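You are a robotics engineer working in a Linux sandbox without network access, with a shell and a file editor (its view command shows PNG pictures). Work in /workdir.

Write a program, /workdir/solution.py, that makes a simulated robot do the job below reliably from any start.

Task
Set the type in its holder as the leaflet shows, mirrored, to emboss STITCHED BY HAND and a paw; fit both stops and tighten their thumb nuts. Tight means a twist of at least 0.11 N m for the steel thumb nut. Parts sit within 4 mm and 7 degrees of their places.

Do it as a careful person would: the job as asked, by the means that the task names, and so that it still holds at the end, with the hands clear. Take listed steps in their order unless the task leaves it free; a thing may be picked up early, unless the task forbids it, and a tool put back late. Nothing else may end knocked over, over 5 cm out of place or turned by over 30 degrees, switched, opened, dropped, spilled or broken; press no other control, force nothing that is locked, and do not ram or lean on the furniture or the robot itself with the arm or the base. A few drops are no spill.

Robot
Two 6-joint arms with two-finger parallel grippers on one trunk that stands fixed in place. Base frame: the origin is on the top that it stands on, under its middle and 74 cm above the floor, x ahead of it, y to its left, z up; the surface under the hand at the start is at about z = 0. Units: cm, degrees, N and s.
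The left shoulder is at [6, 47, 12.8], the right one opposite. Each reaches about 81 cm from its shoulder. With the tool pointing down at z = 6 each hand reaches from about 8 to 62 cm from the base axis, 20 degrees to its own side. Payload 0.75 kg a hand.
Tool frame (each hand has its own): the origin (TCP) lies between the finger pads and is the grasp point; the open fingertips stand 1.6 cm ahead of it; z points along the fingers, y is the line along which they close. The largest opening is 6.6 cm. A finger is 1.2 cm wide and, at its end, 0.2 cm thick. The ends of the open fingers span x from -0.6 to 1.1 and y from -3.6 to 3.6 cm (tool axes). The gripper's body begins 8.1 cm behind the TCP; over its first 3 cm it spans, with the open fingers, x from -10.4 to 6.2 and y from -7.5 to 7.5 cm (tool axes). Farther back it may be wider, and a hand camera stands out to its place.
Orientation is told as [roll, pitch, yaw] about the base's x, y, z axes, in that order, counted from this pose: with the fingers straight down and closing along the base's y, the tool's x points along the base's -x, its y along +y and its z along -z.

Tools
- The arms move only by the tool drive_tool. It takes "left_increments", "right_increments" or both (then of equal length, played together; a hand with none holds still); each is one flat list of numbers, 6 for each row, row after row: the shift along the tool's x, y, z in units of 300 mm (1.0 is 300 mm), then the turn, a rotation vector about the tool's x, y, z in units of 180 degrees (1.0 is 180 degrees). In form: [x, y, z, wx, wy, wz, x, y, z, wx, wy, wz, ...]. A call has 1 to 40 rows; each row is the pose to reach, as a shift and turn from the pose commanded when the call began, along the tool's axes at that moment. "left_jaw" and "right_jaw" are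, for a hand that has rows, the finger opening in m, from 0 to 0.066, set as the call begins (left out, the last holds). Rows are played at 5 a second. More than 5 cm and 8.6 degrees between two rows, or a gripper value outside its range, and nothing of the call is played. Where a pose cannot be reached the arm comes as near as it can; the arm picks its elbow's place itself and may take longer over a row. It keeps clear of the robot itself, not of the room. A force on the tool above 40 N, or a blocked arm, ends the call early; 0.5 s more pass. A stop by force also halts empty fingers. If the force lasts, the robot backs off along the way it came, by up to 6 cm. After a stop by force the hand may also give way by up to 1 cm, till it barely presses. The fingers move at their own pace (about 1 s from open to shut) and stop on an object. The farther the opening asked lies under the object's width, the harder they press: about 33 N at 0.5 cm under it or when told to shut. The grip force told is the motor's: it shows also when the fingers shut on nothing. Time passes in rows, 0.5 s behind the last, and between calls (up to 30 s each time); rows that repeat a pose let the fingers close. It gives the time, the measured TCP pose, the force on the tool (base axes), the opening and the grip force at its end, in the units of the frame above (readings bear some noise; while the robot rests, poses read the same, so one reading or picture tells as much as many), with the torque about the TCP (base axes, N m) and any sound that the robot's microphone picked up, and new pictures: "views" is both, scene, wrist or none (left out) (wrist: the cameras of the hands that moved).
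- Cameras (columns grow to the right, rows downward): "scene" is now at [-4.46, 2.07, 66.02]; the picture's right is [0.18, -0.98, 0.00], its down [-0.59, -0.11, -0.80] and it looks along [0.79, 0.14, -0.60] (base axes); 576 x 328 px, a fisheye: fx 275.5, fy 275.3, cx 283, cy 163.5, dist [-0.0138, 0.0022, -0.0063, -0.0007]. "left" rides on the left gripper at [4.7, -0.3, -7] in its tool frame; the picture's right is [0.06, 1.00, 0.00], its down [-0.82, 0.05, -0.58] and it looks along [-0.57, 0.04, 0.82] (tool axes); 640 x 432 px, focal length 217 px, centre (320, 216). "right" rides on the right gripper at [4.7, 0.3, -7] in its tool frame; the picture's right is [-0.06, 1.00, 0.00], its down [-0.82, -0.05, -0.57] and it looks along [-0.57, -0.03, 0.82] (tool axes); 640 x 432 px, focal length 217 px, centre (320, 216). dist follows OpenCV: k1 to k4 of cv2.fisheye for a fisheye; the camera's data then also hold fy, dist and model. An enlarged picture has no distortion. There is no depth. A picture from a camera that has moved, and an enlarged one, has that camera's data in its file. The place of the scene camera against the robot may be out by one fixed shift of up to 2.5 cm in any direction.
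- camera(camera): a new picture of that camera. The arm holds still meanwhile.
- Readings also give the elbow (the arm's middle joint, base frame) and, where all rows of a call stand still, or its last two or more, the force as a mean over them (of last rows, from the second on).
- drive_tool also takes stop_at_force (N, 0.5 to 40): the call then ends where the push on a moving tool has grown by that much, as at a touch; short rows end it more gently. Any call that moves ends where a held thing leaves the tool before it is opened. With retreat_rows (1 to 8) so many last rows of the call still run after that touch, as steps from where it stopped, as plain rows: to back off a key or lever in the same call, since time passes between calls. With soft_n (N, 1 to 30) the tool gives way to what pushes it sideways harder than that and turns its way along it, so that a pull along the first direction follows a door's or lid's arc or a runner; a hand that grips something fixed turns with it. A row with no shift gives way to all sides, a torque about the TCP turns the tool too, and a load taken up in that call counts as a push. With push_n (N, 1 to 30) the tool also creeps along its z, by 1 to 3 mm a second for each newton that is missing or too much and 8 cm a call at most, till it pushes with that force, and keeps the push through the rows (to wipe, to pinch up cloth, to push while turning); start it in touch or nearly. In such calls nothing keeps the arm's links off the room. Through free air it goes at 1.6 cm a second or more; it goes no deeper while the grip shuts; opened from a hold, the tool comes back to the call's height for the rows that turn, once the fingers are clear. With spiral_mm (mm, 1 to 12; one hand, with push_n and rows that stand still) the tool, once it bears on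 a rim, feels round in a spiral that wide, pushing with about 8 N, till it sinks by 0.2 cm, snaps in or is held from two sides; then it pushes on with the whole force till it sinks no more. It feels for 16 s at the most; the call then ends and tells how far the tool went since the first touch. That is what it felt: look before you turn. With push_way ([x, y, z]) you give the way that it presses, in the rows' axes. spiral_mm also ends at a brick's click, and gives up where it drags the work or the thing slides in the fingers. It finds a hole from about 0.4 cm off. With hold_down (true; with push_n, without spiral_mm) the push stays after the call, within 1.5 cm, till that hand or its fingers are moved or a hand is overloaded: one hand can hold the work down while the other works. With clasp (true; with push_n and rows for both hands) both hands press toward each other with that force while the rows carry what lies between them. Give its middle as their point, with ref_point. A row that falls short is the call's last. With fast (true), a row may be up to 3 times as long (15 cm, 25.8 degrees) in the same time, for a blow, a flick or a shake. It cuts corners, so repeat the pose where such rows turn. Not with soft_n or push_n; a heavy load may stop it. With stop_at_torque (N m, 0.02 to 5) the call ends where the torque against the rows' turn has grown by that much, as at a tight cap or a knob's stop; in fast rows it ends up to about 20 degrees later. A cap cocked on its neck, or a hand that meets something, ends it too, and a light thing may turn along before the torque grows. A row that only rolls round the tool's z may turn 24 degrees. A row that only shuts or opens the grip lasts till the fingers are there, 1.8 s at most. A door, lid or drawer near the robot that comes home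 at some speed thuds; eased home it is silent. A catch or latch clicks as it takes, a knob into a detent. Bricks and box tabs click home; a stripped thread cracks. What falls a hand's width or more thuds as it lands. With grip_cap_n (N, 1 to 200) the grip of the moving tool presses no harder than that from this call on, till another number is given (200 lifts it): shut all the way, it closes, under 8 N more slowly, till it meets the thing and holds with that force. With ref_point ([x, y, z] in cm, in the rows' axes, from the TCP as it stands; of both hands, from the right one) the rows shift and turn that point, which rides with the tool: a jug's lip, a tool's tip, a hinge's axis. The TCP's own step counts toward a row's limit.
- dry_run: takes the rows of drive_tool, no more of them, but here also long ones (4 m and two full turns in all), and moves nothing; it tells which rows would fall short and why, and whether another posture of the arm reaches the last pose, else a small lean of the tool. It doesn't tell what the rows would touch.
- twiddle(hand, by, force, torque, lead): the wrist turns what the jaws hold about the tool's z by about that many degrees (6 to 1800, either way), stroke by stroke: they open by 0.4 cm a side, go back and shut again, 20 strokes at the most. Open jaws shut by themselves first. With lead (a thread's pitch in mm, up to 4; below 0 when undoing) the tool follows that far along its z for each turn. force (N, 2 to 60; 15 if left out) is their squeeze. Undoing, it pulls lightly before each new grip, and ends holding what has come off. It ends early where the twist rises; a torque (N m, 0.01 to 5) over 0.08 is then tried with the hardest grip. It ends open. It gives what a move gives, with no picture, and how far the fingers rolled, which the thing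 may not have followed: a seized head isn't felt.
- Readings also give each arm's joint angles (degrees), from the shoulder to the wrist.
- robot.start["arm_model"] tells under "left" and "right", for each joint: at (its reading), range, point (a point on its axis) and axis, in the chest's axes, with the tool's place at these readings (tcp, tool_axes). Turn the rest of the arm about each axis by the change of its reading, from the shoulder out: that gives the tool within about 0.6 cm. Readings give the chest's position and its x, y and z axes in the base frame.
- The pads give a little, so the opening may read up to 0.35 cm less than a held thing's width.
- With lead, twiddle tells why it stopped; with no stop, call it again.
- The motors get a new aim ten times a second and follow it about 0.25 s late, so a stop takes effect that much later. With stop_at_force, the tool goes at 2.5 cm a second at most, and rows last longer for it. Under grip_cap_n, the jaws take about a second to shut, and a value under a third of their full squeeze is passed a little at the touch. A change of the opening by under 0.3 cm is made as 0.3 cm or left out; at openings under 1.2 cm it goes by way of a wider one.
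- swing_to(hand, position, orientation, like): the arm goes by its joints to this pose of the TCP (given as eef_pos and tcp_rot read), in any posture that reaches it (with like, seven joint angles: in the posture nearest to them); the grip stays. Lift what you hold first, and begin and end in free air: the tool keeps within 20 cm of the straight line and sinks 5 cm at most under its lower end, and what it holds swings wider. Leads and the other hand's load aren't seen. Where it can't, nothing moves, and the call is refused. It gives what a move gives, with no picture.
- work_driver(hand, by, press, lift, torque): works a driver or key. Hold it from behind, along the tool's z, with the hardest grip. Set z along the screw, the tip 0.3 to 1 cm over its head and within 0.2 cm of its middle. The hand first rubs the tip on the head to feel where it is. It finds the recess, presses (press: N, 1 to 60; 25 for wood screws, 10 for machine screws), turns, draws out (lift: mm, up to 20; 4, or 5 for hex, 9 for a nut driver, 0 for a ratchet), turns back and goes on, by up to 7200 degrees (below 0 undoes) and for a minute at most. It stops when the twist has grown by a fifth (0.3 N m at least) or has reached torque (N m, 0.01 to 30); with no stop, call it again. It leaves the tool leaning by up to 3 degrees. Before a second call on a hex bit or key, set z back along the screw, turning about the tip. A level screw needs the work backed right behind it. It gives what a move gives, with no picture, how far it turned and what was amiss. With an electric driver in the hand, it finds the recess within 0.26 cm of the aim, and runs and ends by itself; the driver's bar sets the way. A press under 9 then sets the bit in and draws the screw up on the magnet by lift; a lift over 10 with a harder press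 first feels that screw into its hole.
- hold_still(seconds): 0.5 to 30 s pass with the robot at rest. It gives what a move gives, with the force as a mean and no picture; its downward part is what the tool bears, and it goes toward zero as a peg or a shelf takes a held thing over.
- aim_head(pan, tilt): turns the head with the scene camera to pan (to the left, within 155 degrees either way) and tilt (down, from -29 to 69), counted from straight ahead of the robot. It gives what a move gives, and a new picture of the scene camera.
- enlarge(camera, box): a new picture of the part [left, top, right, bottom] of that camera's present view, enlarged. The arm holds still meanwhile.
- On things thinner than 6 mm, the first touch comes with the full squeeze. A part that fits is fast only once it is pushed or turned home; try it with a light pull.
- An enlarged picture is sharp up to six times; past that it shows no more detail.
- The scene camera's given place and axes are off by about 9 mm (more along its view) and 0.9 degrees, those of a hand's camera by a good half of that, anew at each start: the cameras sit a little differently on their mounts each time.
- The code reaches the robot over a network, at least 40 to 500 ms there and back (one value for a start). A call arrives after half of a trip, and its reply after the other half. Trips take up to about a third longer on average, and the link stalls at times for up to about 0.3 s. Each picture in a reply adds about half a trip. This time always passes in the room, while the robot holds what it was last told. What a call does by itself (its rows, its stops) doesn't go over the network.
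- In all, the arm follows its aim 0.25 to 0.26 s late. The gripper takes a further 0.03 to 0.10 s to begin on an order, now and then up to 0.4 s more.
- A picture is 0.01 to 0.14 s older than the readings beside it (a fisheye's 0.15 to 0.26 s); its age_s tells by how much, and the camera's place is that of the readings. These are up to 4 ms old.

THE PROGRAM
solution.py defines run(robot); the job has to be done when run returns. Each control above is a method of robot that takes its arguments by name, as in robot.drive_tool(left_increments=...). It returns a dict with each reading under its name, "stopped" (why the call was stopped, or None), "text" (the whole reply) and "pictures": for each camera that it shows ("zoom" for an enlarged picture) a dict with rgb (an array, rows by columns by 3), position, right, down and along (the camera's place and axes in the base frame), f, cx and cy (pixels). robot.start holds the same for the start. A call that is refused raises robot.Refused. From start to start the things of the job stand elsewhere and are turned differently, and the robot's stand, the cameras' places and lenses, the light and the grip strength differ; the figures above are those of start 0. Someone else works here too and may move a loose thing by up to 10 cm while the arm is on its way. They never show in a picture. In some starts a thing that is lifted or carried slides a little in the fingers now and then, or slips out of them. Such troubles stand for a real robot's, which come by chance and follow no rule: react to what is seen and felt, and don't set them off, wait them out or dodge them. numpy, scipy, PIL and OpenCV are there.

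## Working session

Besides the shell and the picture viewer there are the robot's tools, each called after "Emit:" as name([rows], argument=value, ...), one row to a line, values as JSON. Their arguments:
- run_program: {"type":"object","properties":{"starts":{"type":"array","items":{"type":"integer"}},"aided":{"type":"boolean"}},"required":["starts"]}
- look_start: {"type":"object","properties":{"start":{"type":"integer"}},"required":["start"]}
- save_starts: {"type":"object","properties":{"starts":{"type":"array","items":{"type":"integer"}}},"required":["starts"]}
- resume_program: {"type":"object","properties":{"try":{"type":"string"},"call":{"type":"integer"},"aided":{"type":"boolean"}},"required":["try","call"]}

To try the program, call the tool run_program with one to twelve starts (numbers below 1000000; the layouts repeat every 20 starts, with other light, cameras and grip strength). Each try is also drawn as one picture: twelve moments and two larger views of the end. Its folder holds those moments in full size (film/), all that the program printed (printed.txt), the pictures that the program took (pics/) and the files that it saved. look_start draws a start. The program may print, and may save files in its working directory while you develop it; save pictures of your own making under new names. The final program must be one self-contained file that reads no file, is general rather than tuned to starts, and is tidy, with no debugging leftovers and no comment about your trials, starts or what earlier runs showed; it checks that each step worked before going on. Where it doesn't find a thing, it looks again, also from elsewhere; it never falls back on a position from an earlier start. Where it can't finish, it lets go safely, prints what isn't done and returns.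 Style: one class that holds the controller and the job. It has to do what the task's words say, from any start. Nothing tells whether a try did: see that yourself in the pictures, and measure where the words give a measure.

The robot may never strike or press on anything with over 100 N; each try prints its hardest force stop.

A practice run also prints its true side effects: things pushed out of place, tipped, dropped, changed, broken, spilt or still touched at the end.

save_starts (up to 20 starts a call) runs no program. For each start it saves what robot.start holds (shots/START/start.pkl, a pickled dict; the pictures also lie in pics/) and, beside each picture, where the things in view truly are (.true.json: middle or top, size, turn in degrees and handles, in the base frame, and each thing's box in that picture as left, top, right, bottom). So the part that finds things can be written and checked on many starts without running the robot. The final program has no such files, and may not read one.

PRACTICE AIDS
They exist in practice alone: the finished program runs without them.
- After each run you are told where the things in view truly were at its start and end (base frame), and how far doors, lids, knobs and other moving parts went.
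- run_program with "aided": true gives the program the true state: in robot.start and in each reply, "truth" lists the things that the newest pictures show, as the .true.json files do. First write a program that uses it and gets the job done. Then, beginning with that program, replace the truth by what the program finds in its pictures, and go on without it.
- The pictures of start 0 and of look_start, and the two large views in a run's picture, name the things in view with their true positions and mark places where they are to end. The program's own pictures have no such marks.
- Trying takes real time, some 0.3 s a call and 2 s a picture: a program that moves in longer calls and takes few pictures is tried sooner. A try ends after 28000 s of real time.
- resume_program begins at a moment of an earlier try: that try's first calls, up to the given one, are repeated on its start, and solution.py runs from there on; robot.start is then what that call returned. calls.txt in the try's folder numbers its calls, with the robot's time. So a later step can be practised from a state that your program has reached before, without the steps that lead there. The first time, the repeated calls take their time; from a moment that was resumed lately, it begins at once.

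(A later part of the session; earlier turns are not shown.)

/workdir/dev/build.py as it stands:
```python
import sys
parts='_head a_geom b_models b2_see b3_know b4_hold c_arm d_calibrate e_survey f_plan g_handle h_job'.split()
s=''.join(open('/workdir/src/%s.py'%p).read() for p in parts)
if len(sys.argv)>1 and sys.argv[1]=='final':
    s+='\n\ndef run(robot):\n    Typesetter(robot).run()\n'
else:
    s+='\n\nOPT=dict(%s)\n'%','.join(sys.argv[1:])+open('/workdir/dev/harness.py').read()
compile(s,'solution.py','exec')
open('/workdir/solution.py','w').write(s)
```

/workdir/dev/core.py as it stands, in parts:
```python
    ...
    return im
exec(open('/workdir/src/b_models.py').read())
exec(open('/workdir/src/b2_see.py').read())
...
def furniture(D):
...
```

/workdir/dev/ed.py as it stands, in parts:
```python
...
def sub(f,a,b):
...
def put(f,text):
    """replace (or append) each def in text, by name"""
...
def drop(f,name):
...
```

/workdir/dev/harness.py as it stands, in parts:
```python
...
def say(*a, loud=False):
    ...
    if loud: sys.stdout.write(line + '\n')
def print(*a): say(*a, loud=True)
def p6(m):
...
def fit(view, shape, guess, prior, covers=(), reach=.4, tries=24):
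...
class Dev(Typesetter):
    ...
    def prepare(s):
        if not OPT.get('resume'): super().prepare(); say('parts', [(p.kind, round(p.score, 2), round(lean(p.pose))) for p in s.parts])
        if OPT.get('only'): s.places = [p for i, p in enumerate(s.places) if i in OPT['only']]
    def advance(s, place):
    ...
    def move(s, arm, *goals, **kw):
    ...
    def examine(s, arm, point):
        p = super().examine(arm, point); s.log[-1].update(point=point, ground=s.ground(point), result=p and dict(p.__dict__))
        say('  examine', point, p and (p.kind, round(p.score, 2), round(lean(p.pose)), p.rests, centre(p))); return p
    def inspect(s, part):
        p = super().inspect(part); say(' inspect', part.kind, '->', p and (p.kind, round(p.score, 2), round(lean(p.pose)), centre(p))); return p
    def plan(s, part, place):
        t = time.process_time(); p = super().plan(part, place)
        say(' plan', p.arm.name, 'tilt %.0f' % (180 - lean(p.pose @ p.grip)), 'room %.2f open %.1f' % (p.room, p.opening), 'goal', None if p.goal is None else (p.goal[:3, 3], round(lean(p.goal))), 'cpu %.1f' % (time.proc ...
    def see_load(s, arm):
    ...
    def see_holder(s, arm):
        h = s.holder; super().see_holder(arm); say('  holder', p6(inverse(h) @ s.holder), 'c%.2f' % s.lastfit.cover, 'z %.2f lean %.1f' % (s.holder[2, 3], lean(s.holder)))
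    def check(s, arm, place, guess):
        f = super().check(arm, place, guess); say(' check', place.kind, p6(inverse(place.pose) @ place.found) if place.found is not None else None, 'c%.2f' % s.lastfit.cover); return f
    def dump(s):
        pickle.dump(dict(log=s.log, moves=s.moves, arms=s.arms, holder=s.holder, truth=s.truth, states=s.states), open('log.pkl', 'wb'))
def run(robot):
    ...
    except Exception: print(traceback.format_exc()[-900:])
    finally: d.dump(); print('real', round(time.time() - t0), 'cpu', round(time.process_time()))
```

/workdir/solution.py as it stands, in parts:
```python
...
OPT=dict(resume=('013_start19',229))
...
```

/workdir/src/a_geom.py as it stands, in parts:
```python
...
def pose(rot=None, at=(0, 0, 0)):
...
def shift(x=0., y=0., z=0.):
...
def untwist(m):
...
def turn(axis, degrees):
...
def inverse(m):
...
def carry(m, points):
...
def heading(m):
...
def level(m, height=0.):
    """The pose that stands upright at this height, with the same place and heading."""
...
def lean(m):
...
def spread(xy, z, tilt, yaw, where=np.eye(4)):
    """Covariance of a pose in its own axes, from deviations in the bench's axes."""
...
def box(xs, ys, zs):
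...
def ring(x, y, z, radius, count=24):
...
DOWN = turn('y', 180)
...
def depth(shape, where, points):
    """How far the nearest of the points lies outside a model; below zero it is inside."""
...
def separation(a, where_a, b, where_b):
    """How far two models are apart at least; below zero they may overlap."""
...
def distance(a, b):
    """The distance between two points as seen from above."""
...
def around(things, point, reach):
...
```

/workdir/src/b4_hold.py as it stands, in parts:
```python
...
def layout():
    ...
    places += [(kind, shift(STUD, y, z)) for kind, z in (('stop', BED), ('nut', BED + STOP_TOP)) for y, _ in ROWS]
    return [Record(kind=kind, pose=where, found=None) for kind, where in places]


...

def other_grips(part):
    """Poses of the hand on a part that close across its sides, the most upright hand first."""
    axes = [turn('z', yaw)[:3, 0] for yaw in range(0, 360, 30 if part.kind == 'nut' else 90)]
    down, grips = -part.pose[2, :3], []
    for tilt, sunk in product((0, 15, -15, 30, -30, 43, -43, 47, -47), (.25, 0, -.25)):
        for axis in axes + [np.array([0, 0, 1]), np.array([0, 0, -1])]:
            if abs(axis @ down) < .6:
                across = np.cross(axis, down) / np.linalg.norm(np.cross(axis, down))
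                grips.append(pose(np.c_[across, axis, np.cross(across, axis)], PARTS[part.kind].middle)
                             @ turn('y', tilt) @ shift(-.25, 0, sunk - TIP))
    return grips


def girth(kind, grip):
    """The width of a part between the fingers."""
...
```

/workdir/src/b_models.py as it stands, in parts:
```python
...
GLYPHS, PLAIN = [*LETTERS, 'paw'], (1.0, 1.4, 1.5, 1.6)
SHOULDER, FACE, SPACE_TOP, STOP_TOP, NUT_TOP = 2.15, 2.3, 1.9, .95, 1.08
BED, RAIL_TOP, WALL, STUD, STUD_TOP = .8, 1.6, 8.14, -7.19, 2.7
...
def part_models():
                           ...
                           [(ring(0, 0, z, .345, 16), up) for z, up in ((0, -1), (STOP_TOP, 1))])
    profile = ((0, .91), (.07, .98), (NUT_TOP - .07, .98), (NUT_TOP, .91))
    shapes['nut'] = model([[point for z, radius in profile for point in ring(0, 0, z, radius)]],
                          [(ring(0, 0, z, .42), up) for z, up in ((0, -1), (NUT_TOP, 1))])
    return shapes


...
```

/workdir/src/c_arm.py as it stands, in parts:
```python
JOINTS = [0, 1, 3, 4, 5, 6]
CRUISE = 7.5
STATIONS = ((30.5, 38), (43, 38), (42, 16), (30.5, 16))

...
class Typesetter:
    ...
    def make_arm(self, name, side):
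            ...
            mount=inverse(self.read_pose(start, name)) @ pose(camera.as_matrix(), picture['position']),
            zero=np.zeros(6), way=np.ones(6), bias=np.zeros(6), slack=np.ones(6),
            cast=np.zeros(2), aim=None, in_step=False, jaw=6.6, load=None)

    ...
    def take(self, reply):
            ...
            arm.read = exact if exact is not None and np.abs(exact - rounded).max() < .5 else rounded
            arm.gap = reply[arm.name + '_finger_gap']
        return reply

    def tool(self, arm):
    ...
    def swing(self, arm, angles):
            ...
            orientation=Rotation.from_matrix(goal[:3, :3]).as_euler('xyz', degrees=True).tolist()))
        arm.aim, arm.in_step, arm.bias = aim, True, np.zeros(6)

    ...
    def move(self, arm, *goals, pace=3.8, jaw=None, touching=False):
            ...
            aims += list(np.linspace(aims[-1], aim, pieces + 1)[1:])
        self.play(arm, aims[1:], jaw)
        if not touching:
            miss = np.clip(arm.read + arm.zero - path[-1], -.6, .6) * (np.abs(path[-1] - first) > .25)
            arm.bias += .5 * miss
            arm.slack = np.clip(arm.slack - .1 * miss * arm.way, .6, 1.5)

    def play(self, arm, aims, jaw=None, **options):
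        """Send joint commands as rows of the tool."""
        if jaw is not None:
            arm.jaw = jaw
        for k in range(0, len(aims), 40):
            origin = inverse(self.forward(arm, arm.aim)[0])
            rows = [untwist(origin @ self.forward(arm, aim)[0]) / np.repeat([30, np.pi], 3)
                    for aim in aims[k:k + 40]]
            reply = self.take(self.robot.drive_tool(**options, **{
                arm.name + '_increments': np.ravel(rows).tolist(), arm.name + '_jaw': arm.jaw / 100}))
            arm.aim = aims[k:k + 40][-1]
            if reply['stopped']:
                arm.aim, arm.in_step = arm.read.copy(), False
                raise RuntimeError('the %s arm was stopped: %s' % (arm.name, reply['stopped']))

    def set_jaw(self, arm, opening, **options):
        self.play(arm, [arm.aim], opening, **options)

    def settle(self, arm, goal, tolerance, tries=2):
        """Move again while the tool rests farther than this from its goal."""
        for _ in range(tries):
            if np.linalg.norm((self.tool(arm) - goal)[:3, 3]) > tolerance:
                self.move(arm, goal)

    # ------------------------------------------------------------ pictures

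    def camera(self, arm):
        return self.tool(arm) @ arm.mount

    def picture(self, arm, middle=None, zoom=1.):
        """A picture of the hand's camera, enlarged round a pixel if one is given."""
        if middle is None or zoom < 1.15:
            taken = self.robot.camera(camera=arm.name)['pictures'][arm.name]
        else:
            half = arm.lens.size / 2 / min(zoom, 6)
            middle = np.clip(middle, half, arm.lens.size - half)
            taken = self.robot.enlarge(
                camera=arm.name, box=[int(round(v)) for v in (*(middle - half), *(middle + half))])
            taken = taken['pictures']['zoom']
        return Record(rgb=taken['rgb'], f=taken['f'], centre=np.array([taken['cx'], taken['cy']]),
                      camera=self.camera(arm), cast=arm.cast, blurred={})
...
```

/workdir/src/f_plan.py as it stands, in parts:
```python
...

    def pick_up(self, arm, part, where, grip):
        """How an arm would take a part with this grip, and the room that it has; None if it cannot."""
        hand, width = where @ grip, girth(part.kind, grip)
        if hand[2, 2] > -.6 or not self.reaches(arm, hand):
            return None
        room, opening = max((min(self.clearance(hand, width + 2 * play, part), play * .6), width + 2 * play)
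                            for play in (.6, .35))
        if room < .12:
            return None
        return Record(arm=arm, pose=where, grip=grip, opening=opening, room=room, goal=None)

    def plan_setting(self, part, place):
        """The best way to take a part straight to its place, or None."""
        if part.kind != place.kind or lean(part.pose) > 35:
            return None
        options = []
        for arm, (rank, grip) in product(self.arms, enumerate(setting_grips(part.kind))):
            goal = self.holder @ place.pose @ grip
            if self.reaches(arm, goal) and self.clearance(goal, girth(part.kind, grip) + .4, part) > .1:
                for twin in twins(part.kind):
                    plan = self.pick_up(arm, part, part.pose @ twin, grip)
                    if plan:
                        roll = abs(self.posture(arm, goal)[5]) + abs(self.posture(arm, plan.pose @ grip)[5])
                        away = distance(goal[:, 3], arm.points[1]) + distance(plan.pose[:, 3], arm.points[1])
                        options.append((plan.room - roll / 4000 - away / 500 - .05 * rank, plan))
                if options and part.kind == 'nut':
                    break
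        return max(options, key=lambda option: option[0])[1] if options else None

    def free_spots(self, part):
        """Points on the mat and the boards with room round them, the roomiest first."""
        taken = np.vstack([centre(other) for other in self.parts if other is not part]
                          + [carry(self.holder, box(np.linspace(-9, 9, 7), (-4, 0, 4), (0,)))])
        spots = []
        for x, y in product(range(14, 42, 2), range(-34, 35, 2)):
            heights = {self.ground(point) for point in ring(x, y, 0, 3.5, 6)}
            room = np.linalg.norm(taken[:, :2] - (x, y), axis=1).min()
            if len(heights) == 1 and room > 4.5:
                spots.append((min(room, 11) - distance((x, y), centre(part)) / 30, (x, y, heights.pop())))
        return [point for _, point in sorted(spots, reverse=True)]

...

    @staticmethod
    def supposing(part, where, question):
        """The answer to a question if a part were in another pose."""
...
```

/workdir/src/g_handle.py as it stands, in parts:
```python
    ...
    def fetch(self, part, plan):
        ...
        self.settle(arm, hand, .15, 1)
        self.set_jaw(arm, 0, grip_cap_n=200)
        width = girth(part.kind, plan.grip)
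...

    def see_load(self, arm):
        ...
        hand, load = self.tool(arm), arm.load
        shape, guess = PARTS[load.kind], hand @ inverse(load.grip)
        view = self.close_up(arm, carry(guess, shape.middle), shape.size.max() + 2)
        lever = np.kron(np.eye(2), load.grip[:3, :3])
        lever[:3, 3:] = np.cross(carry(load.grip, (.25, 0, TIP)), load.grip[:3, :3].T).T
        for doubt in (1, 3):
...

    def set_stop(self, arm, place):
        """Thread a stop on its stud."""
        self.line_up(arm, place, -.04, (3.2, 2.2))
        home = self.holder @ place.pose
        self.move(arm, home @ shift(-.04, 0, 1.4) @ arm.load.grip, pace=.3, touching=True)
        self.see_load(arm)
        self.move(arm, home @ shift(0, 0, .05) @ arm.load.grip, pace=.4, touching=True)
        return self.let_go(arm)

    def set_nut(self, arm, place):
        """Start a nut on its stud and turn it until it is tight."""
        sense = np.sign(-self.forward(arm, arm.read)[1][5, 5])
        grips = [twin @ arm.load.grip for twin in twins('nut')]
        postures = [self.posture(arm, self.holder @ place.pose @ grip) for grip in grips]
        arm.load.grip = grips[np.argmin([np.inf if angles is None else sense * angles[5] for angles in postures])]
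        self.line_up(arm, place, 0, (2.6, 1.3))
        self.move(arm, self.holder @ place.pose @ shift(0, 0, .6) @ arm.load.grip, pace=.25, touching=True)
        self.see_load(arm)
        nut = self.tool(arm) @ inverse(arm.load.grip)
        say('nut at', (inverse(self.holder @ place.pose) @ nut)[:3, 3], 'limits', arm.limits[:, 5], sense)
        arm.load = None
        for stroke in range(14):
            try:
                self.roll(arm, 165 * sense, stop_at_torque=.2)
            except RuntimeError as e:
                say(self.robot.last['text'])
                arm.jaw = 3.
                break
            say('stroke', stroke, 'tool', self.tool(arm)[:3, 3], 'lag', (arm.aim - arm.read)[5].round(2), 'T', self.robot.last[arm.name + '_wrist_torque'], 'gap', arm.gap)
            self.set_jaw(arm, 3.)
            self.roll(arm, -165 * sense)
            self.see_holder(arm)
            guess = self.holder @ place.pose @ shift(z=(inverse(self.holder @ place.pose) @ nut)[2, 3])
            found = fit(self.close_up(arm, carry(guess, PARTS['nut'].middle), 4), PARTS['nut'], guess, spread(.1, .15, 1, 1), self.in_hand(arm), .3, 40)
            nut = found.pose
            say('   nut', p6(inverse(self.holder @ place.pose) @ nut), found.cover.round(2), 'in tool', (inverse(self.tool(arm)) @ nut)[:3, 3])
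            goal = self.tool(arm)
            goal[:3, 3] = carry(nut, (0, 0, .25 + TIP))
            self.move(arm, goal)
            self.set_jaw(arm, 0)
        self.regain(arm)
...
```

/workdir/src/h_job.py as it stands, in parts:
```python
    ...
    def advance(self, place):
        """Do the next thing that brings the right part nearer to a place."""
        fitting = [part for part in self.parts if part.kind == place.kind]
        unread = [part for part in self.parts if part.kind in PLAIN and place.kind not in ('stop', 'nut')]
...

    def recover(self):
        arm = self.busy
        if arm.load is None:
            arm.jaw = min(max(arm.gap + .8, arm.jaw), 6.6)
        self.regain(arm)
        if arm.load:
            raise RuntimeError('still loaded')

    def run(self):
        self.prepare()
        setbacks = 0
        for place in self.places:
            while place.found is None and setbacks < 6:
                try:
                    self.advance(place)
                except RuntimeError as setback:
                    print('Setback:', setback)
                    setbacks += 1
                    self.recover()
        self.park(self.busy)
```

View /workdir/tmp/a.png

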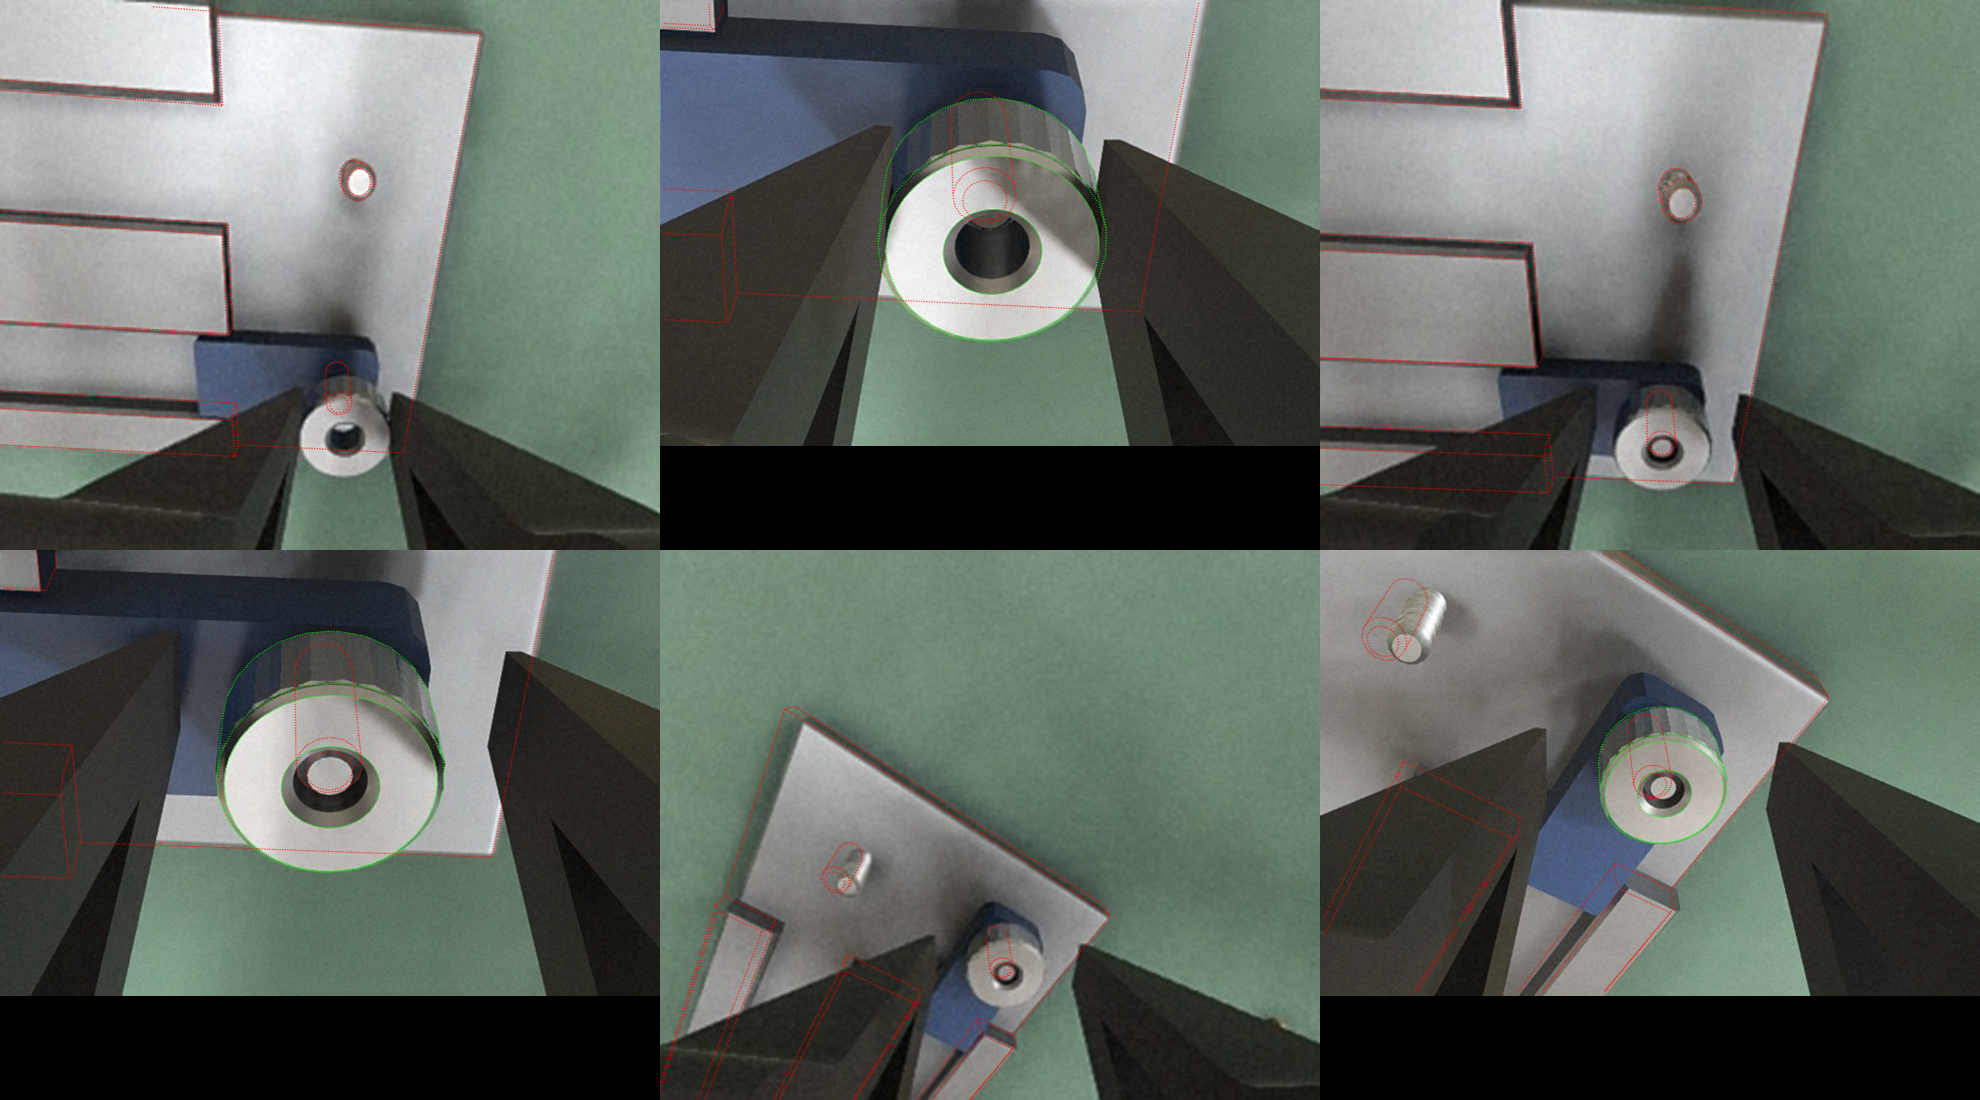

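```bash
cd /workdir/dev; python - <<'E'
from ed import *
sub('b_models','.95, 1.08','.95, 1.12')
sub('b_models','profile = ((0, .91), (.07, .98), (NUT_TOP - .07, .98), (NUT_TOP, .91))','profile = ((0, .94), (.07, 1.01), (NUT_TOP - .07, 1.01), (NUT_TOP, .94))')
sub('b_models','ring(0, 0, z, .42)','ring(0, 0, z, .435)')
sub('b4_hold','found=None)','found=None, done=False)')
sub('c_arm','aim=None, in_step=False, jaw','aim=None, jaw')
sub('c_arm','arm.aim, arm.in_step, arm.bias = aim, True, np.zeros(6)','arm.aim, arm.bias = aim, np.zeros(6)')
sub('c_arm','''        self.play(arm, aims[1:], jaw)
''','''        self.play(arm, aims[1:], jaw)
        if arm.stopped:
            raise RuntimeError(arm.stopped)
''')
sub('c_arm','''            arm.gap = reply[arm.name + '_finger_gap']
''','''            arm.gap = reply[arm.name + '_finger_gap']
            arm.twist = -self.read_pose(reply, arm.name)[:3, 2] @ reply[arm.name + '_wrist_torque']
''')
put('c_arm','''
    def play(self, arm, aims, jaw=None, **options):
        """Send joint commands as rows of the tool; after a stop the command is only roughly known."""
        if jaw is not None:
            arm.jaw = jaw
        for k in range(0, len(aims), 40):
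            origin = inverse(self.forward(arm, arm.aim)[0])
            rows = [untwist(origin @ self.forward(arm, aim)[0]) / np.repeat([30, np.pi], 3)
                    for aim in aims[k:k + 40]]
            arm.stopped = self.take(self.robot.drive_tool(**options, **{
                arm.name + '_increments': np.ravel(rows).tolist(), arm.name + '_jaw': arm.jaw / 100}))['stopped']
            arm.aim = arm.read.copy() if arm.stopped else aims[k:k + 40][-1]
            if arm.stopped:
                return

    def set_jaw(self, arm, opening):
        self.play(arm, [arm.aim], opening)
        if arm.stopped:
            raise RuntimeError(arm.stopped)

    def roll(self, arm, degrees, pace, **options):
        """Turn the hand clockwise about its own axis, as far as the wrist allows."""
        end = np.r_[arm.aim[:5], np.clip(arm.aim[5] + arm.sense * degrees, -168, 168)]
        count = int(abs(end - arm.aim)[5] / pace) + 1
        self.play(arm, list(np.linspace(arm.aim, end, count + 1)[1:]), **options)

    def slacken(self, arm):
        """Command the middle of each joint's dead band, so that the hand neither pushes nor pulls."""
        arm.way = np.zeros(6)
        self.play(arm, [arm.read - self.lag(arm, arm.read + arm.zero)])

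    def regain(self, arm):
        """Rise from wherever a stop has left the hand, and command it absolutely again."""
        for _ in range(3):
            try:
                self.move(arm, shift(z=1) @ raised(self.tool(arm)), pace=2, touching=True)
                break
            except RuntimeError:
                continue
        self.swing(arm, arm.read + arm.zero - self.lag(arm, arm.read + arm.zero))
''')
sub('c_arm','''            zero=np.zeros(6),''','''            sense=np.sign(axes[5] @ spec['tool_axes'][2]), zero=np.zeros(6),''')
for n in ('roll','regain'): drop('g_handle',n)
sub('g_handle',"self.set_jaw(arm, 0, grip_cap_n=200)","self.set_jaw(arm, 0)")
sub('g_handle','''        shape, guess = PARTS[load.kind], hand @ inverse(load.grip)
''','''        shape, guess = PARTS[load.kind], hand @ inverse(load.grip)
        if arm.gap < girth(load.kind, load.grip) - .55:
            raise RuntimeError('the %s has slipped out of the fingers' % load.kind)
''')
put('g_handle','''
    def set_stop(self, arm, place):
        """Thread a stop on its stud."""
        self.line_up(arm, place, -.04, (3.2, 2.2))
        self.feel_for_stud(arm, place, 1.4, 1.65)
        self.move(arm, self.holder @ place.pose @ shift(z=.05) @ arm.load.grip, pace=.4, touching=True)
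        return self.let_go(arm)

    def set_nut(self, arm, place):
        """Put a nut on its stud and give it a first turn."""
        grips = [twin @ arm.load.grip for twin in twins('nut')]
        postures = [self.posture(arm, self.holder @ place.pose @ grip) for grip in grips]
        arm.load.grip = grips[np.argmin([np.inf if q is None else arm.sense * q[5] for q in postures])]
        self.line_up(arm, place, 0, (2.6, 1.3))
        self.feel_for_stud(arm, place, .5, .85)
        self.roll(arm, 340, 16)
        if arm.stopped:
            raise RuntimeError(arm.stopped)
        return self.let_go(arm)

    def feel_for_stud(self, arm, place, low, high):
        """Lower the load to one height over its place, and try again unless it gets below the other."""
        for _ in range(5):
            self.move(arm, self.holder @ place.pose @ shift(z=low) @ arm.load.grip, pace=.25, touching=True)
            self.see_load(arm)
            self.see_holder(arm)
            if (inverse(self.holder @ place.pose) @ self.tool(arm) @ inverse(arm.load.grip))[2, 3] < high:
                return
            self.move(arm, shift(z=1.6) @ self.tool(arm), pace=.8)
            self.line_up(arm, place, 0, (high + 1.6, high + .5))
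        raise RuntimeError('the %s does not go on its stud' % place.kind)

    def see_fitted(self, arm, place):
        """Measure how a part sits in the holder; return its offset from its place, None if it is not seen."""
        self.see_holder(arm)
        guess, shape = self.holder @ place.found, PARTS[place.kind]
        prior = spread(.2, .1, 2, 2)
        if place.kind == 'nut':
            guess, prior = self.holder @ shift(z=place.found[2, 3] - place.pose[2, 3]) @ place.pose, spread(.04, .3, 1, 1)
        point = carry(guess, shape.middle)
        found = fit(self.close_up(arm, point, shape.size.max() + 3), shape, guess, prior, self.covers(arm, point), .4, 40)
        if found.cover < .45:
            return None
        place.found = inverse(self.holder) @ found.pose
        return inverse(place.pose) @ place.found

    def check(self, arm, place, left):
        """See whether the part that was just let go sits in its place; if not it counts as loose again."""
        place.found = inverse(self.holder) @ left
        offset = self.see_fitted(arm, place)
        if offset is None or (abs(offset[:3, 3]) > (.3, .2, 1 if place.kind == 'nut' else .3)).any() or lean(offset) > 6:
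            self.note(Record(kind=place.kind, pose=self.holder @ place.found, rests=False, score=1.))
            place.found = None
            raise RuntimeError('the %s does not sit in its place' % place.kind)
        place.done = place.kind != 'nut'

    def tighten(self, place):
        """Turn a started nut down stroke by stroke, until the wrist reads a twist well over TIGHT."""
        home = self.holder @ place.pose
        arm = min(self.arms, key=lambda arm: distance(arm.points[1], home[:, 3]))
        if arm is not self.busy or distance(self.tool(arm)[:, 3], home[:, 3]) > 1:
            self.travel(arm, raised(shift(*home[:3, 3]) @ DOWN), 3.2)
        for _ in range(14):
            self.roll(arm, -340, 23)
            offset = self.see_fitted(arm, place)
            if offset is None:
                place.found = None
                raise RuntimeError('the nut is not on its stud')
            height = max(offset[2, 3], 0)
            hand = shift(*carry(self.holder @ place.pose, (0, 0, height + .35 + TIP))) @ turn('z', heading(self.tool(arm) @ DOWN)) @ DOWN
            self.move(arm, shift(z=1.5) @ hand, hand, pace=1.2, jaw=3.2)
            self.slacken(arm)
            self.set_jaw(arm, 0)
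            if not 1.5 < arm.gap < 2.3:
                raise RuntimeError('the fingers did not close on the nut')
            self.roll(arm, 340, 23 if height > .3 else 7, stop_at_torque=.15)
            halted = arm.stopped
            for _ in range(10 if halted or arm.twist > .15 else 0):
                if arm.twist < 2 * TIGHT and arm.gap > 1.5:
                    self.roll(arm, 2, 1)
            place.done = arm.twist >= 2 * TIGHT and height < .3
            self.play(arm, [arm.aim], 3.2)
            if place.done or halted:
                self.regain(arm)
            if place.done:
                return
        raise RuntimeError('the nut does not get tight')

    def workable(self, holder, reach):
        """Whether each open place is within this reach of a shoulder, with room to turn the nuts."""
        places = [holder @ place.pose for place in self.places if not place.done]
        leaflet, wrists = self.furniture[0], [carry(holder, ring(STUD, y, 13, 11.5)) for y, _ in ROWS]
        return depth(*leaflet, np.vstack(wrists)) > 0 and all(
            min(distance(where[:, 3], arm.points[1]) for arm in self.arms) < reach for where in places)

    def draw_holder(self):
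        """Draw the holder a little nearer by its middle rail."""
        others = self.furniture + [(PARTS[part.kind], part.pose) for part in self.parts]
        steps = sorted(product(np.arange(-4, 4.1, .5), repeat=2), key=np.linalg.norm)
        goals = (shift(*step) @ level(self.holder) for step in steps)
        goal = next((goal for goal in goals if self.workable(goal, REACH - .7) and all(
            separation(HOLDER, goal, *other) > .4 for other in around(others, goal[:, 3], 11))), None)
        grips = [shift(x, 0, BED + .25 + TIP) @ turn('z', yaw) @ DOWN for x in (0, 2, -2, 4, 6, -3.5) for yaw in (0, 180)]
        for grip, arm in product(grips, self.arms) if goal is not None else ():
            if all(self.reaches(arm, where @ grip) and self.clearance(where @ grip, 3.4) > .1 for where in (self.holder,)):
                self.travel(arm, raised(self.holder @ grip), 3.6)
                self.see_holder(arm)
                self.move(arm, self.holder @ grip, pace=1.2)
                self.set_jaw(arm, 0)
                self.move(arm, goal @ grip, pace=.4, touching=True)
                self.holder = level(self.tool(arm) @ inverse(grip))
                self.slacken(arm)
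                self.set_jaw(arm, 3.4)
                self.move(arm, raised(self.tool(arm)), pace=2)
                self.see_holder(arm)
                return
''')
sub('c_arm','CRUISE = 7.5\n','CRUISE, REACH, TIGHT = 7.5, 57.3, .11\n')
sub('h_job','''        fitting = [part''','''        if place.found is not None:
            return self.tighten(place)
        fitting = [part''')
put('h_job','''
    def recover(self):
        """Get the working arm free, and rid of its load, after a setback."""
        arm = self.busy
        load, hand = arm.load, self.tool(arm)
        if load is None or arm.gap < girth(load.kind, load.grip) - .55:
            arm.load, arm.jaw = None, min(max(arm.gap + 1, 3.2), 6.6)
        self.regain(arm)
        if arm.load:
            part = Record(kind=load.kind, pose=hand @ inverse(load.grip))
            for rest in resting_poses(load.kind):
                goal = self.put_down(arm, part, load.grip, rest, self.free_spots(part))
                if goal is not None:
                    return self.set_aside(arm, goal)
        elif load:
            point = carry(hand, (0, 0, TIP)) * [1, 1, 0]
            self.travel(arm, self.overlook(arm, point, 22, back=2), 6.6)
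            self.scan(arm, self.close_up(arm, point, 30))

    def run(self):
        self.prepare()
        for _ in range(3):
            if not self.workable(self.holder, REACH):
                self.draw_holder()
        setbacks = 0
        for place in self.places:
            while not place.done and setbacks < 8:
                try:
                    self.advance(place)
                except RuntimeError as setback:
                    print('Setback:', setback)
                    setbacks += 1
                    self.recover()
        self.park(self.busy)
''')
sub('dev/harness.py',"(p.kind, round(p.score, 2), round(lean(p.pose))) for p in s.parts])","'%s:%.2f%s' % (p.kind, p.score, '' if lean(p.pose) < 5 else '@%d' % lean(p.pose)) for p in s.parts])")
sub('dev/harness.py',"p and (p.kind, round(p.score, 2), round(lean(p.pose)), p.rests, centre(p))","p and '%s %.2f lean %d rests %d %s' % (p.kind, p.score, lean(p.pose), p.rests, centre(p))")
sub('dev/harness.py',"p and (p.kind, round(p.score, 2), round(lean(p.pose)), centre(p))","p and '%s %.2f lean %d %s' % (p.kind, p.score, lean(p.pose), centre(p))")
sub('dev/harness.py',"None if p.goal is None else (p.goal[:3, 3], round(lean(p.goal)))","None if p.goal is None else '%s lean %d' % (p.goal[:3, 3], lean(p.goal))")
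s=open('dev/harness.py').read(); a=s.index('    def check('); b=s.index('    def dump')
s=s[:a]+'''    def see_fitted(s, arm, place):
        o = super().see_fitted(arm, place); say(' fitted', place.kind, None if o is None else p6(o), 'c%.2f' % s.lastfit.cover); return o
    def roll(s, arm, *a, **kw):
        super().roll(arm, *a, **kw); say('  roll', a, 'twist %.2f gap %.2f q %.1f' % (arm.twist, arm.gap, arm.read[5]), s.tool(arm)[:3, 3])
    def draw_holder(s):
        h = s.holder; super().draw_holder(); say('drawn', (s.holder - h)[:2, 3], round(heading(s.holder) - heading(h), 1))
'''+s[b:]
s=s.replace("def print(*a): say(*a, loud=True)","def print(*a): say(*a, loud=OPT.get('loud', False))").replace("print('real', round(time.time() - t0), 'cpu', round(time.process_time()))","say('real', round(time.time() - t0), 'cpu', round(time.process_time()), 'done', sum(p.done for p in d.places), loud=True)")
open('dev/harness.py','w').write(s)
E
cat > p1.py <<'E'
"""offline: the planner on all layouts, with perfect execution"""
from core import *
import time,multiprocessing as mp
exec(''.join(open('/workdir/src/%s.py'%n).read() for n in ('b4_hold','c_arm','d_calibrate','e_survey','f_plan','g_handle','h_job')))
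class Off(Typesetter):
    def __init__(s): pass
def one(R):
    r,parts,log,truth,furn,holder=R; o=Off(); o.arms=load(r)['arms']; o.holder=holder; o.parts=parts; o.places=layout()
    o.furniture=[(LEAFLET,furn[0][1]),(BOARD,furn[1][1]),(BOARD,furn[2][1])]; out=[r[9:]]; t0=time.time()
    if not o.workable(holder,REACH):
        others = o.furniture + [(PARTS[part.kind], part.pose) for part in o.parts]
        for step in sorted(product(np.arange(-4, 4.1, .5), repeat=2), key=np.linalg.norm):
            g=shift(*step)@holder
            if o.workable(g,REACH-.7) and all(separation(HOLDER,g,*x)>.4 for x in around(others,g[:,3],11)): o.holder=g; out.append('drag %.1f,%.1f'%step); break
        else: out.append('NODRAG')
    for place in o.places:
        for k in range(6):
            fitting=[p for p in o.parts if p.kind==place.kind]; unread=[p for p in o.parts if p.kind in PLAIN and place.kind not in ('stop','nut')]
            if not fitting+unread: out.append('(no %s)'%place.kind); break
            p=max(fitting or unread,key=lambda part: part.score - lean(part.pose) / 90); p.kind=place.kind
            t=time.time()
            try: plan=o.plan(p,place)
            except RuntimeError as e: out.append('FAIL:%s%s'%(p.kind,centre(p))); o.forget(p); break
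            t=time.time()-t
            if plan.goal is None:
                o.forget(p); place.found=place.pose
                if plan.room<.2: out.append('%s~%.2f'%(p.kind,plan.room))
                break
            out.append('%s:%d>%d t%d%s%s'%(p.kind,lean(p.pose),lean(plan.goal),180-lean(plan.pose@plan.grip),'' if plan.room>.29 else '~%.2f'%plan.room,'' if t<3 else ' (%ds)'%t)); p.pose=plan.goal
        else: out.append('LOOP')
    return ' | '.join(out)
if __name__=='__main__':
    for l in mp.Pool(2).imap(one,pickle.load(open('/workdir/tmp/g3.pkl','rb'))): print(l,flush=True)
E
OMP_NUM_THREADS=1 python p1.py
```

```text
20 | S:89>90 t15 | S:90>0 t43 | D:90>0 t43 | B:0>0 t0 | H:90>90 t0~0.19 | H:90>0 t43 | D:89>0 t43 | stop:0>0 t0 | stop~0.16 | nut:0>0 t0
21 | T:90>90 t0 | T:90>0 t43 | T:0>0 t0 | H:1>0 t0 | D:1>0 t1 | B:89>0 t43~0.17 | B:0>0 t0 | FAIL:space[47.64 34.3  -0.14] | H:89>90 t0 | H:90>0 t43 | A:0>0 t0 | D:0>0 t0 | paw:90>0 t43 | paw:0>0 t0 | stop:19>0 t17 | FAIL:nut[35.18  3.02  0.84]
22 | S:89>90 t15 | S:90>0 t43 | S:0>0 t0 | I:0>0 t0 | T:179>90 t43 | T:90>0 t43 | B:0>0 t0 | H:0>0 t0 | nut:24>0 t0
3 | T:89>0 t43 | T:0>0 t30 | C:0>0 t0 | H:91>0 t43 | E:89>90 t0 | E:90>0 t43 | space:0>0 t0 | H:83>0 t43 | H:0>0 t0 | N:1>0 t0 | paw:0>0 t0 | (no stop) | nut:0>0 t0 | nut~0.16
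24 | T:0>0 t0 | T:0>0 t0 | FAIL:B[ 46.76 -27.76   0.55] | Y:0>0 t0 | space:0>0 t0 | paw:89>90 t15 | paw:90>0 t43 | nut:9>0 t1 | nut:90>90 t0 | nut:90>180 t43 | nut:180>180 t0 (84s) | nut:180>180 t0 (83s) | nut:180>180 t0 (82s) | nut:180>180 t0 (79s) | LOOP
25 | S:1>0 t0 | B:0>0 t0 | A:89>0 t43 | D:89>0 t43 | nut:0>0 t0
26 | S:0>0 t0 | H:90>0 t43
27 | drag -0.5,-1.0 | T:0>0 t0 | T:0>0 t0 | C:89>0 t43 | C:0>0 t30 | E:0>0 t0 | Y:0>0 t0 | space:0>0 t0 | N:0>0 t0 | stop:0>0 t0 | FAIL:nut[ 46.44 -37.37   0.65]
28 | S:0>0 t0 | I:90>90 t0 | I:90>0 t43 | I:0>0 t0 | H:0>0 t0 | D:0>0 t0 | B:89>90 t0 | B:90>0 t43 | H:89>0 t43 | H:0>0 t0 | A:1>0 t0 | stop:1>0 t0 | nut:41>0 t28 | nut:62>0 t43~0.15
29 | drag -2.5,2.0 | E:89>90 t15 | E:90>0 t43 | A:89>0 t43 | N:90>90 t0 | N:90>0 t43 | D:89>0 t43 | stop:1>0 t1 | nut:11>0 t0
10 | drag -2.5,3.0 | S:89>90 t30 | S:90>0 t43 | H:0>0 t0 | E:89>0 t43 | E:0>0 t0 | D:0>0 t0 | B:0>0 t0 | H:1>0 t1 | A:0>0 t0 | N:90>0 t43~0.12 | N:0>0 t30 | D:1>0 t1 | stop:0>0 t0 | nut:0>0 t0 | nut~0.16
31 | drag -1.0,-1.5 | C:90>90 t15 | C:90>0 t43 | FAIL:E[ 35.95 -15.59   0.65] | Y:1>0 t0 | space:0>0 t0 | H:89>90 t0 | H:90>0 t43 | A:89>90 t0 | A:90>0 t43 | N:0>0 t0 | D:90>0 t43 | D:0>0 t0 | paw:0>0 t0 | stop:1>0 t0 | nut:11>0 t0 | nut:0>0 t15
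32 | T:0>0 t0 | T:89>90 t0 | T:90>0 t43~0.15 | T:0>0 t0 | B:89>0 t43 | Y:89>90 t0 | Y:90>0 t43 | space:0>0 t0 | stop:0>0 t0 | nut:0>0 t0 | nut:89>180 t43~0.15 | nut:180>180 t0 (110s) | nut:180>180 t0 (106s) | nut:180>180 t0 (103s) | nut:180>180 t0 (101s) | nut:180>180 t0 (101s) | LOOP
33 | S:89>0 t43 | S:0>0 t0 | T:0>0 t0 | T:89>90 t0 | T:90>0 t43 | C:0>0 t0 | nut~0.15
34 | T:0>0 t0 | T:90>0 t43~0.15 | H:14>0 t5 | E:89>90 t15 | E:90>0 t43 | B:83>0 t43 | B:0>0 t30 | Y:0>0 t0 | space:0>0 t0 | H:89>90 t0 | H:90>0 t43 | (no paw) | stop:0>0 t0 | nut:0>0 t0
35 | I:90>0 t43 | I:0>0 t30 | T:0>0 t0 | C:0>0 t0 | E:0>0 t0 | space:0>0 t0 | H:89>0 t43 | D:89>90 t0 | D:90>0 t43 | stop:0>0 t0 | nut:0>0 t0
36 | T:88>0 t43 | C:0>0 t15 | E:0>0 t0 | FAIL:space[40.85 36.7   0.26] | H:89>90 t0 | H:90>0 t43 | paw:0>0 t0 | stop:0>0 t0 | nut:6>0 t6
Still running in the background as job /tmp/bash_jobs.1000/069a1050e752 (pid 3969).
```

```bash
kill -- -$(cat /tmp/bash_jobs.1000/069a1050e752/pid); cd /workdir/dev; python - <<'E'
from ed import *
put('b4_hold','''
def other_grips(part):
    """Poses of the hand on a part that close across its sides, the most upright hand first."""
    axes = [turn('z', yaw)[:3, 0] for yaw in range(0, 360, 30 if part.kind == 'nut' else 90)]
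    shape, down, grips = PARTS[part.kind], -part.pose[2, :3], []
    sinkings = [sunk for sunk in (.25, 0, -.25, -.5) if np.ptp(shape.corners @ down) / 2 + sunk > .15]
    for tilt, sunk in product((0, 15, -15, 30, -30, 43, -43, 47, -47), sinkings):
        for axis in axes + [np.array([0, 0, 1]), np.array([0, 0, -1])]:
            if abs(axis @ down) < .6:
                across = np.cross(axis, down) / np.linalg.norm(np.cross(axis, down))
                grips.append(pose(np.c_[across, axis, np.cross(across, axis)], shape.middle)
                             @ turn('y', tilt) @ shift(-.25, 0, sunk - TIP))
    return grips
''')
put('f_plan','''
    def pick_up(self, arm, part, where, grip):
        """How an arm would take a part with this grip, and the room that it has; None if it cannot reach."""
        hand, width = where @ grip, girth(part.kind, grip)
        if hand[2, 2] > -.6 or not self.reaches(arm, hand):
            return None
        for play in (.6, .4, .25):
            room = min(self.clearance(hand, width + 2 * play, part), .6 * play)
            if room > .5 * play:
                break
        return Record(arm=arm, pose=where, grip=grip, opening=width + 2 * play, room=room, goal=None)

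    def plan_setting(self, part, place):
        """The best way to take a part straight to its place, or None."""
        if part.kind != place.kind or lean(part.pose) > 35:
            return None
        options = []
        for arm in self.arms:
            for rank, grip in enumerate(setting_grips(part.kind)):
                goal = self.holder @ place.pose @ grip
                if not self.reaches(arm, goal) or self.clearance(goal, girth(part.kind, grip) + .4, part) < .1:
                    continue
                for plan in (self.pick_up(arm, part, part.pose @ twin, grip) for twin in twins(part.kind)):
                    if plan and plan.room > .14:
                        roll = abs(self.posture(arm, goal)[5] - self.posture(arm, plan.pose @ grip)[5])
                        away = distance(goal[:, 3], arm.points[1]) + distance(plan.pose[:, 3], arm.points[1])
                        options.append((plan.room - roll / 4000 - away / 500 - .05 * rank, plan))
                if part.kind == 'nut':
                    break
        return max(options, key=lambda option: option[0])[1] if options else None

    def free_spots(self, part):
        """Points on the mat and the boards with room round them, the roomiest first."""
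        taken = np.vstack([centre(other) for other in self.parts if other is not part]
                          + [carry(self.holder, box(np.linspace(-9, 9, 7), (-4, 0, 4), (0,)))])
        spots = []
        for x, y in product(range(14, 42, 2), range(-34, 35, 2)):
            heights = {self.ground(point) for point in ring(x, y, 0, 3.5, 6)}
            room = np.linalg.norm(taken[:, :2] - (x, y), axis=1).min()
            if len(heights) == 1 and room > 4.5 and all(distance((x, y), arm.points[1]) > 25 for arm in self.arms):
                spots.append((min(room, 11) - distance((x, y), centre(part)) / 30, (x, y, heights.pop())))
        return [point for _, point in sorted(spots, reverse=True)]

    def put_down(self, arm, part, grip, rest, spots, useful=lambda where: True):
        """A pose at one of the spots in which an arm can set down a part so held, or None."""
        hand, gap = rest @ grip, girth(part.kind, grip) + 1.2
        if hand[2, 2] > -.6 or abs(hand[2, 1]) > .3 or carry(hand, gripper_model(2.).corners)[:, 2].min() < .1:
            return None
        for spot in [spot for spot in spots if distance(spot, arm.points[1]) < 55][:12:3]:
            goals = [shift(*spot) @ turn('z', yaw) @ rest for yaw in range(0, 360, 30)]
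            for goal in sorted(goals, key=lambda goal: (goal @ grip)[0, 0]):
                if self.reaches(arm, goal @ grip) and self.clearance(goal @ grip, gap, part) > .1 and useful(goal):
                    return goal
        return None

    def plan_shift(self, part, spots, rests, least, useful=lambda where: True):
        """A way to set a part down elsewhere in one of these resting poses, with this much room, or None."""
        arms = sorted(self.arms, key=lambda arm: distance(arm.points[1], centre(part)))
        failures = 0
        for grip, arm in product(other_grips(part), arms):
            fitting = [rest for rest in rests if (rest @ grip)[2, 2] < -.6]
            plan = fitting and self.pick_up(arm, part, part.pose, grip)
            for rest in fitting if plan and plan.room >= least and failures < 12 else ():
                plan.goal = self.put_down(arm, part, grip, rest, spots, useful)
                if plan.goal is not None:
                    return plan
                failures += 1
        return None

    def plan(self, part, place):
        """The next step for a part: to its place, or upright, or to where one of these can be done."""
        def promising(where):
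            actual, part.pose = part.pose, where
            step = self.plan_shift(part, spots, better, .12) if better else self.plan_setting(part, place)
            part.pose = actual
            return step is not None

        spots, now = self.free_spots(part), disorder(part.kind, part.pose)
        shared = [spot for spot in spots if all(distance(spot, arm.points[1]) < 55 for arm in self.arms)]
        better = [rest for rest in resting_poses(part.kind) if disorder(part.kind, rest) < now]
        alike = [rest for rest in resting_poses(part.kind) if disorder(part.kind, rest) == now]
        plan = self.plan_setting(part, place) or better and self.plan_shift(part, spots, better, .3)
        for least in (.3, .2, .1, 0, -.1, -.2):
            plan = (plan or better and least >= .1 and self.plan_shift(part, spots, better, max(least, .12) + (least < .3) * self.crowded(part))
                    or self.plan_shift(part, spots if better else shared, alike, least, promising)
                    or self.plan_shift(part, spots, alike, least))
        if not plan:
            raise RuntimeError('the fingers cannot get at the %s' % part.kind)
        return plan
''')
s=open('src/f_plan.py').read()
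s=s[:s.index('\n    @staticmethod')]
a=s.index("        plan = self.plan_setting(part, place) or better"); b=s.index("        if not plan:")
s=s[:a]+'''        plan = self.plan_setting(part, place) or self.plan_shift(part, spots, better, .12)
        for least in (.3, .2, .1, 0, -.1, -.2):
            plan = (plan or self.plan_shift(part, spots if better else shared, alike, least, promising)
                    or self.plan_shift(part, spots, alike, least))
'''+s[b:]
open('src/f_plan.py','w').write(s)
sub('dev/p1.py','p.pose=plan.goal',"p.pose=plan.goal if lean(plan.goal)<170 or p.kind not in ('nut','stop') else plan.goal@spun(p.kind,'x',180)")
E
python build.py; (OMP_NUM_THREADS=1 timeout 500 python p1.py | sed 's/[A-Za-z]*:[01]>0 t[01] | //g')
```

```text
20 | S:89>90 t15 | S:90>0 t43 | D:90>0 t43~0.23 | H:90>90 t0 | H:90>0 t43 | D:89>0 t43 | stop~0.15 | nut:0>0 t0
21 | T:90>0 t43~0.24 | B:89>0 t43~0.15 | FAIL:space[47.64 34.3  -0.14] | H:89>90 t0 | H:90>0 t43~0.24 | paw:90>0 t43~0.23 | stop:19>0 t17 | nut:65>0 t38~0.24 | nut:0>0 t0
22 | S:89>90 t15 | S:90>0 t43~0.22 | T:179>90 t43~0.15 | T:90>0 t43~0.21 | nut:24>0 t0
3 | T:89>0 t43 | H:91>0 t43 | E:89>0 t43~0.24 | H:83>0 t43 | (no stop) | nut~0.15
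24 | B:90>90 t47~0.13 (4s) | B:90>0 t43 | paw:89>90 t0 | paw:90>0 t43~0.24 | nut:9>0 t1 | nut:90>180 t43~0.13
25 | A:89>0 t43~0.24 | D:89>0 t43~0.24 | nut:0>0 t0
26 | H:90>0 t43
27 | drag -0.5,-1.0 | C:89>0 t43 | nut:15>0 t15
28 | I:90>90 t0 | I:90>0 t43~0.15 | B:89>90 t0 | B:90>0 t43 | H:89>0 t43 | nut:41>0 t28 | nut:62>0 t34~0.15
29 | drag -2.5,2.0 | E:89>90 t0 | E:90>0 t43~0.15 | A:89>0 t43~0.20 | N:90>0 t43~0.24 | D:89>0 t43~0.13 | nut:11>0 t0
10 | drag -2.5,3.0 | S:89>90 t15 | S:90>0 t43 | E:89>0 t43 | N:90>0 t43~0.12 | nut~0.15
31 | drag -1.0,-1.5 | C:90>0 t43~0.13 | E:90>90 t0 | E:90>0 t43~0.15 | H:89>90 t0 | H:90>0 t43~0.24 | A:89>90 t0 | A:90>0 t43~0.24 | D:90>0 t43 | nut:11>0 t0 | nut:0>0 t15
32 | T:89>90 t0 | T:90>0 t43 | B:89>0 t43~0.15 | Y:89>90 t0 | Y:90>0 t43~0.23 | nut:89>180 t43~0.15
33 | S:89>0 t43 | T:89>90 t0 | T:90>0 t43~0.23 | nut~0.15
34 | T:90>0 t43~0.15 | H:14>0 t5 | E:89>90 t15 | E:90>0 t43~0.15 | B:83>0 t43~0.15 | H:89>90 t0 | H:90>0 t43 | (no paw) | nut:0>0 t0
35 | I:90>0 t43~0.15 | H:89>0 t43 | D:89>90 t0 | D:90>0 t43~0.24 | nut:0>0 t0
36 | T:88>0 t43 | C:0>0 t15 | space:90>90 t30~0.23 | space:90>0 t43 | H:89>90 t0 | H:90>0 t43~0.24 | nut:6>0 t6
37 | drag -2.0,-1.5 | C:89>0 t43~0.24 | H:88>0 t43 | N:90>0 t43~0.15 | stop:26>0 t25 | nut:90>0 t43~0.15
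38 | drag -4.0,-4.0 | I:89>90 t15~0.23 | I:90>0 t43~0.15 | E:88>0 t43 | Y:89>90 t0 | Y:90>0 t43~0.23 | space:89>0 t43~0.24 | stop:22>0 t8 | nut:0>0 t0
39 | T:90>0 t43~0.13 | paw:0>0 t15 | nut:17>0 t7
```

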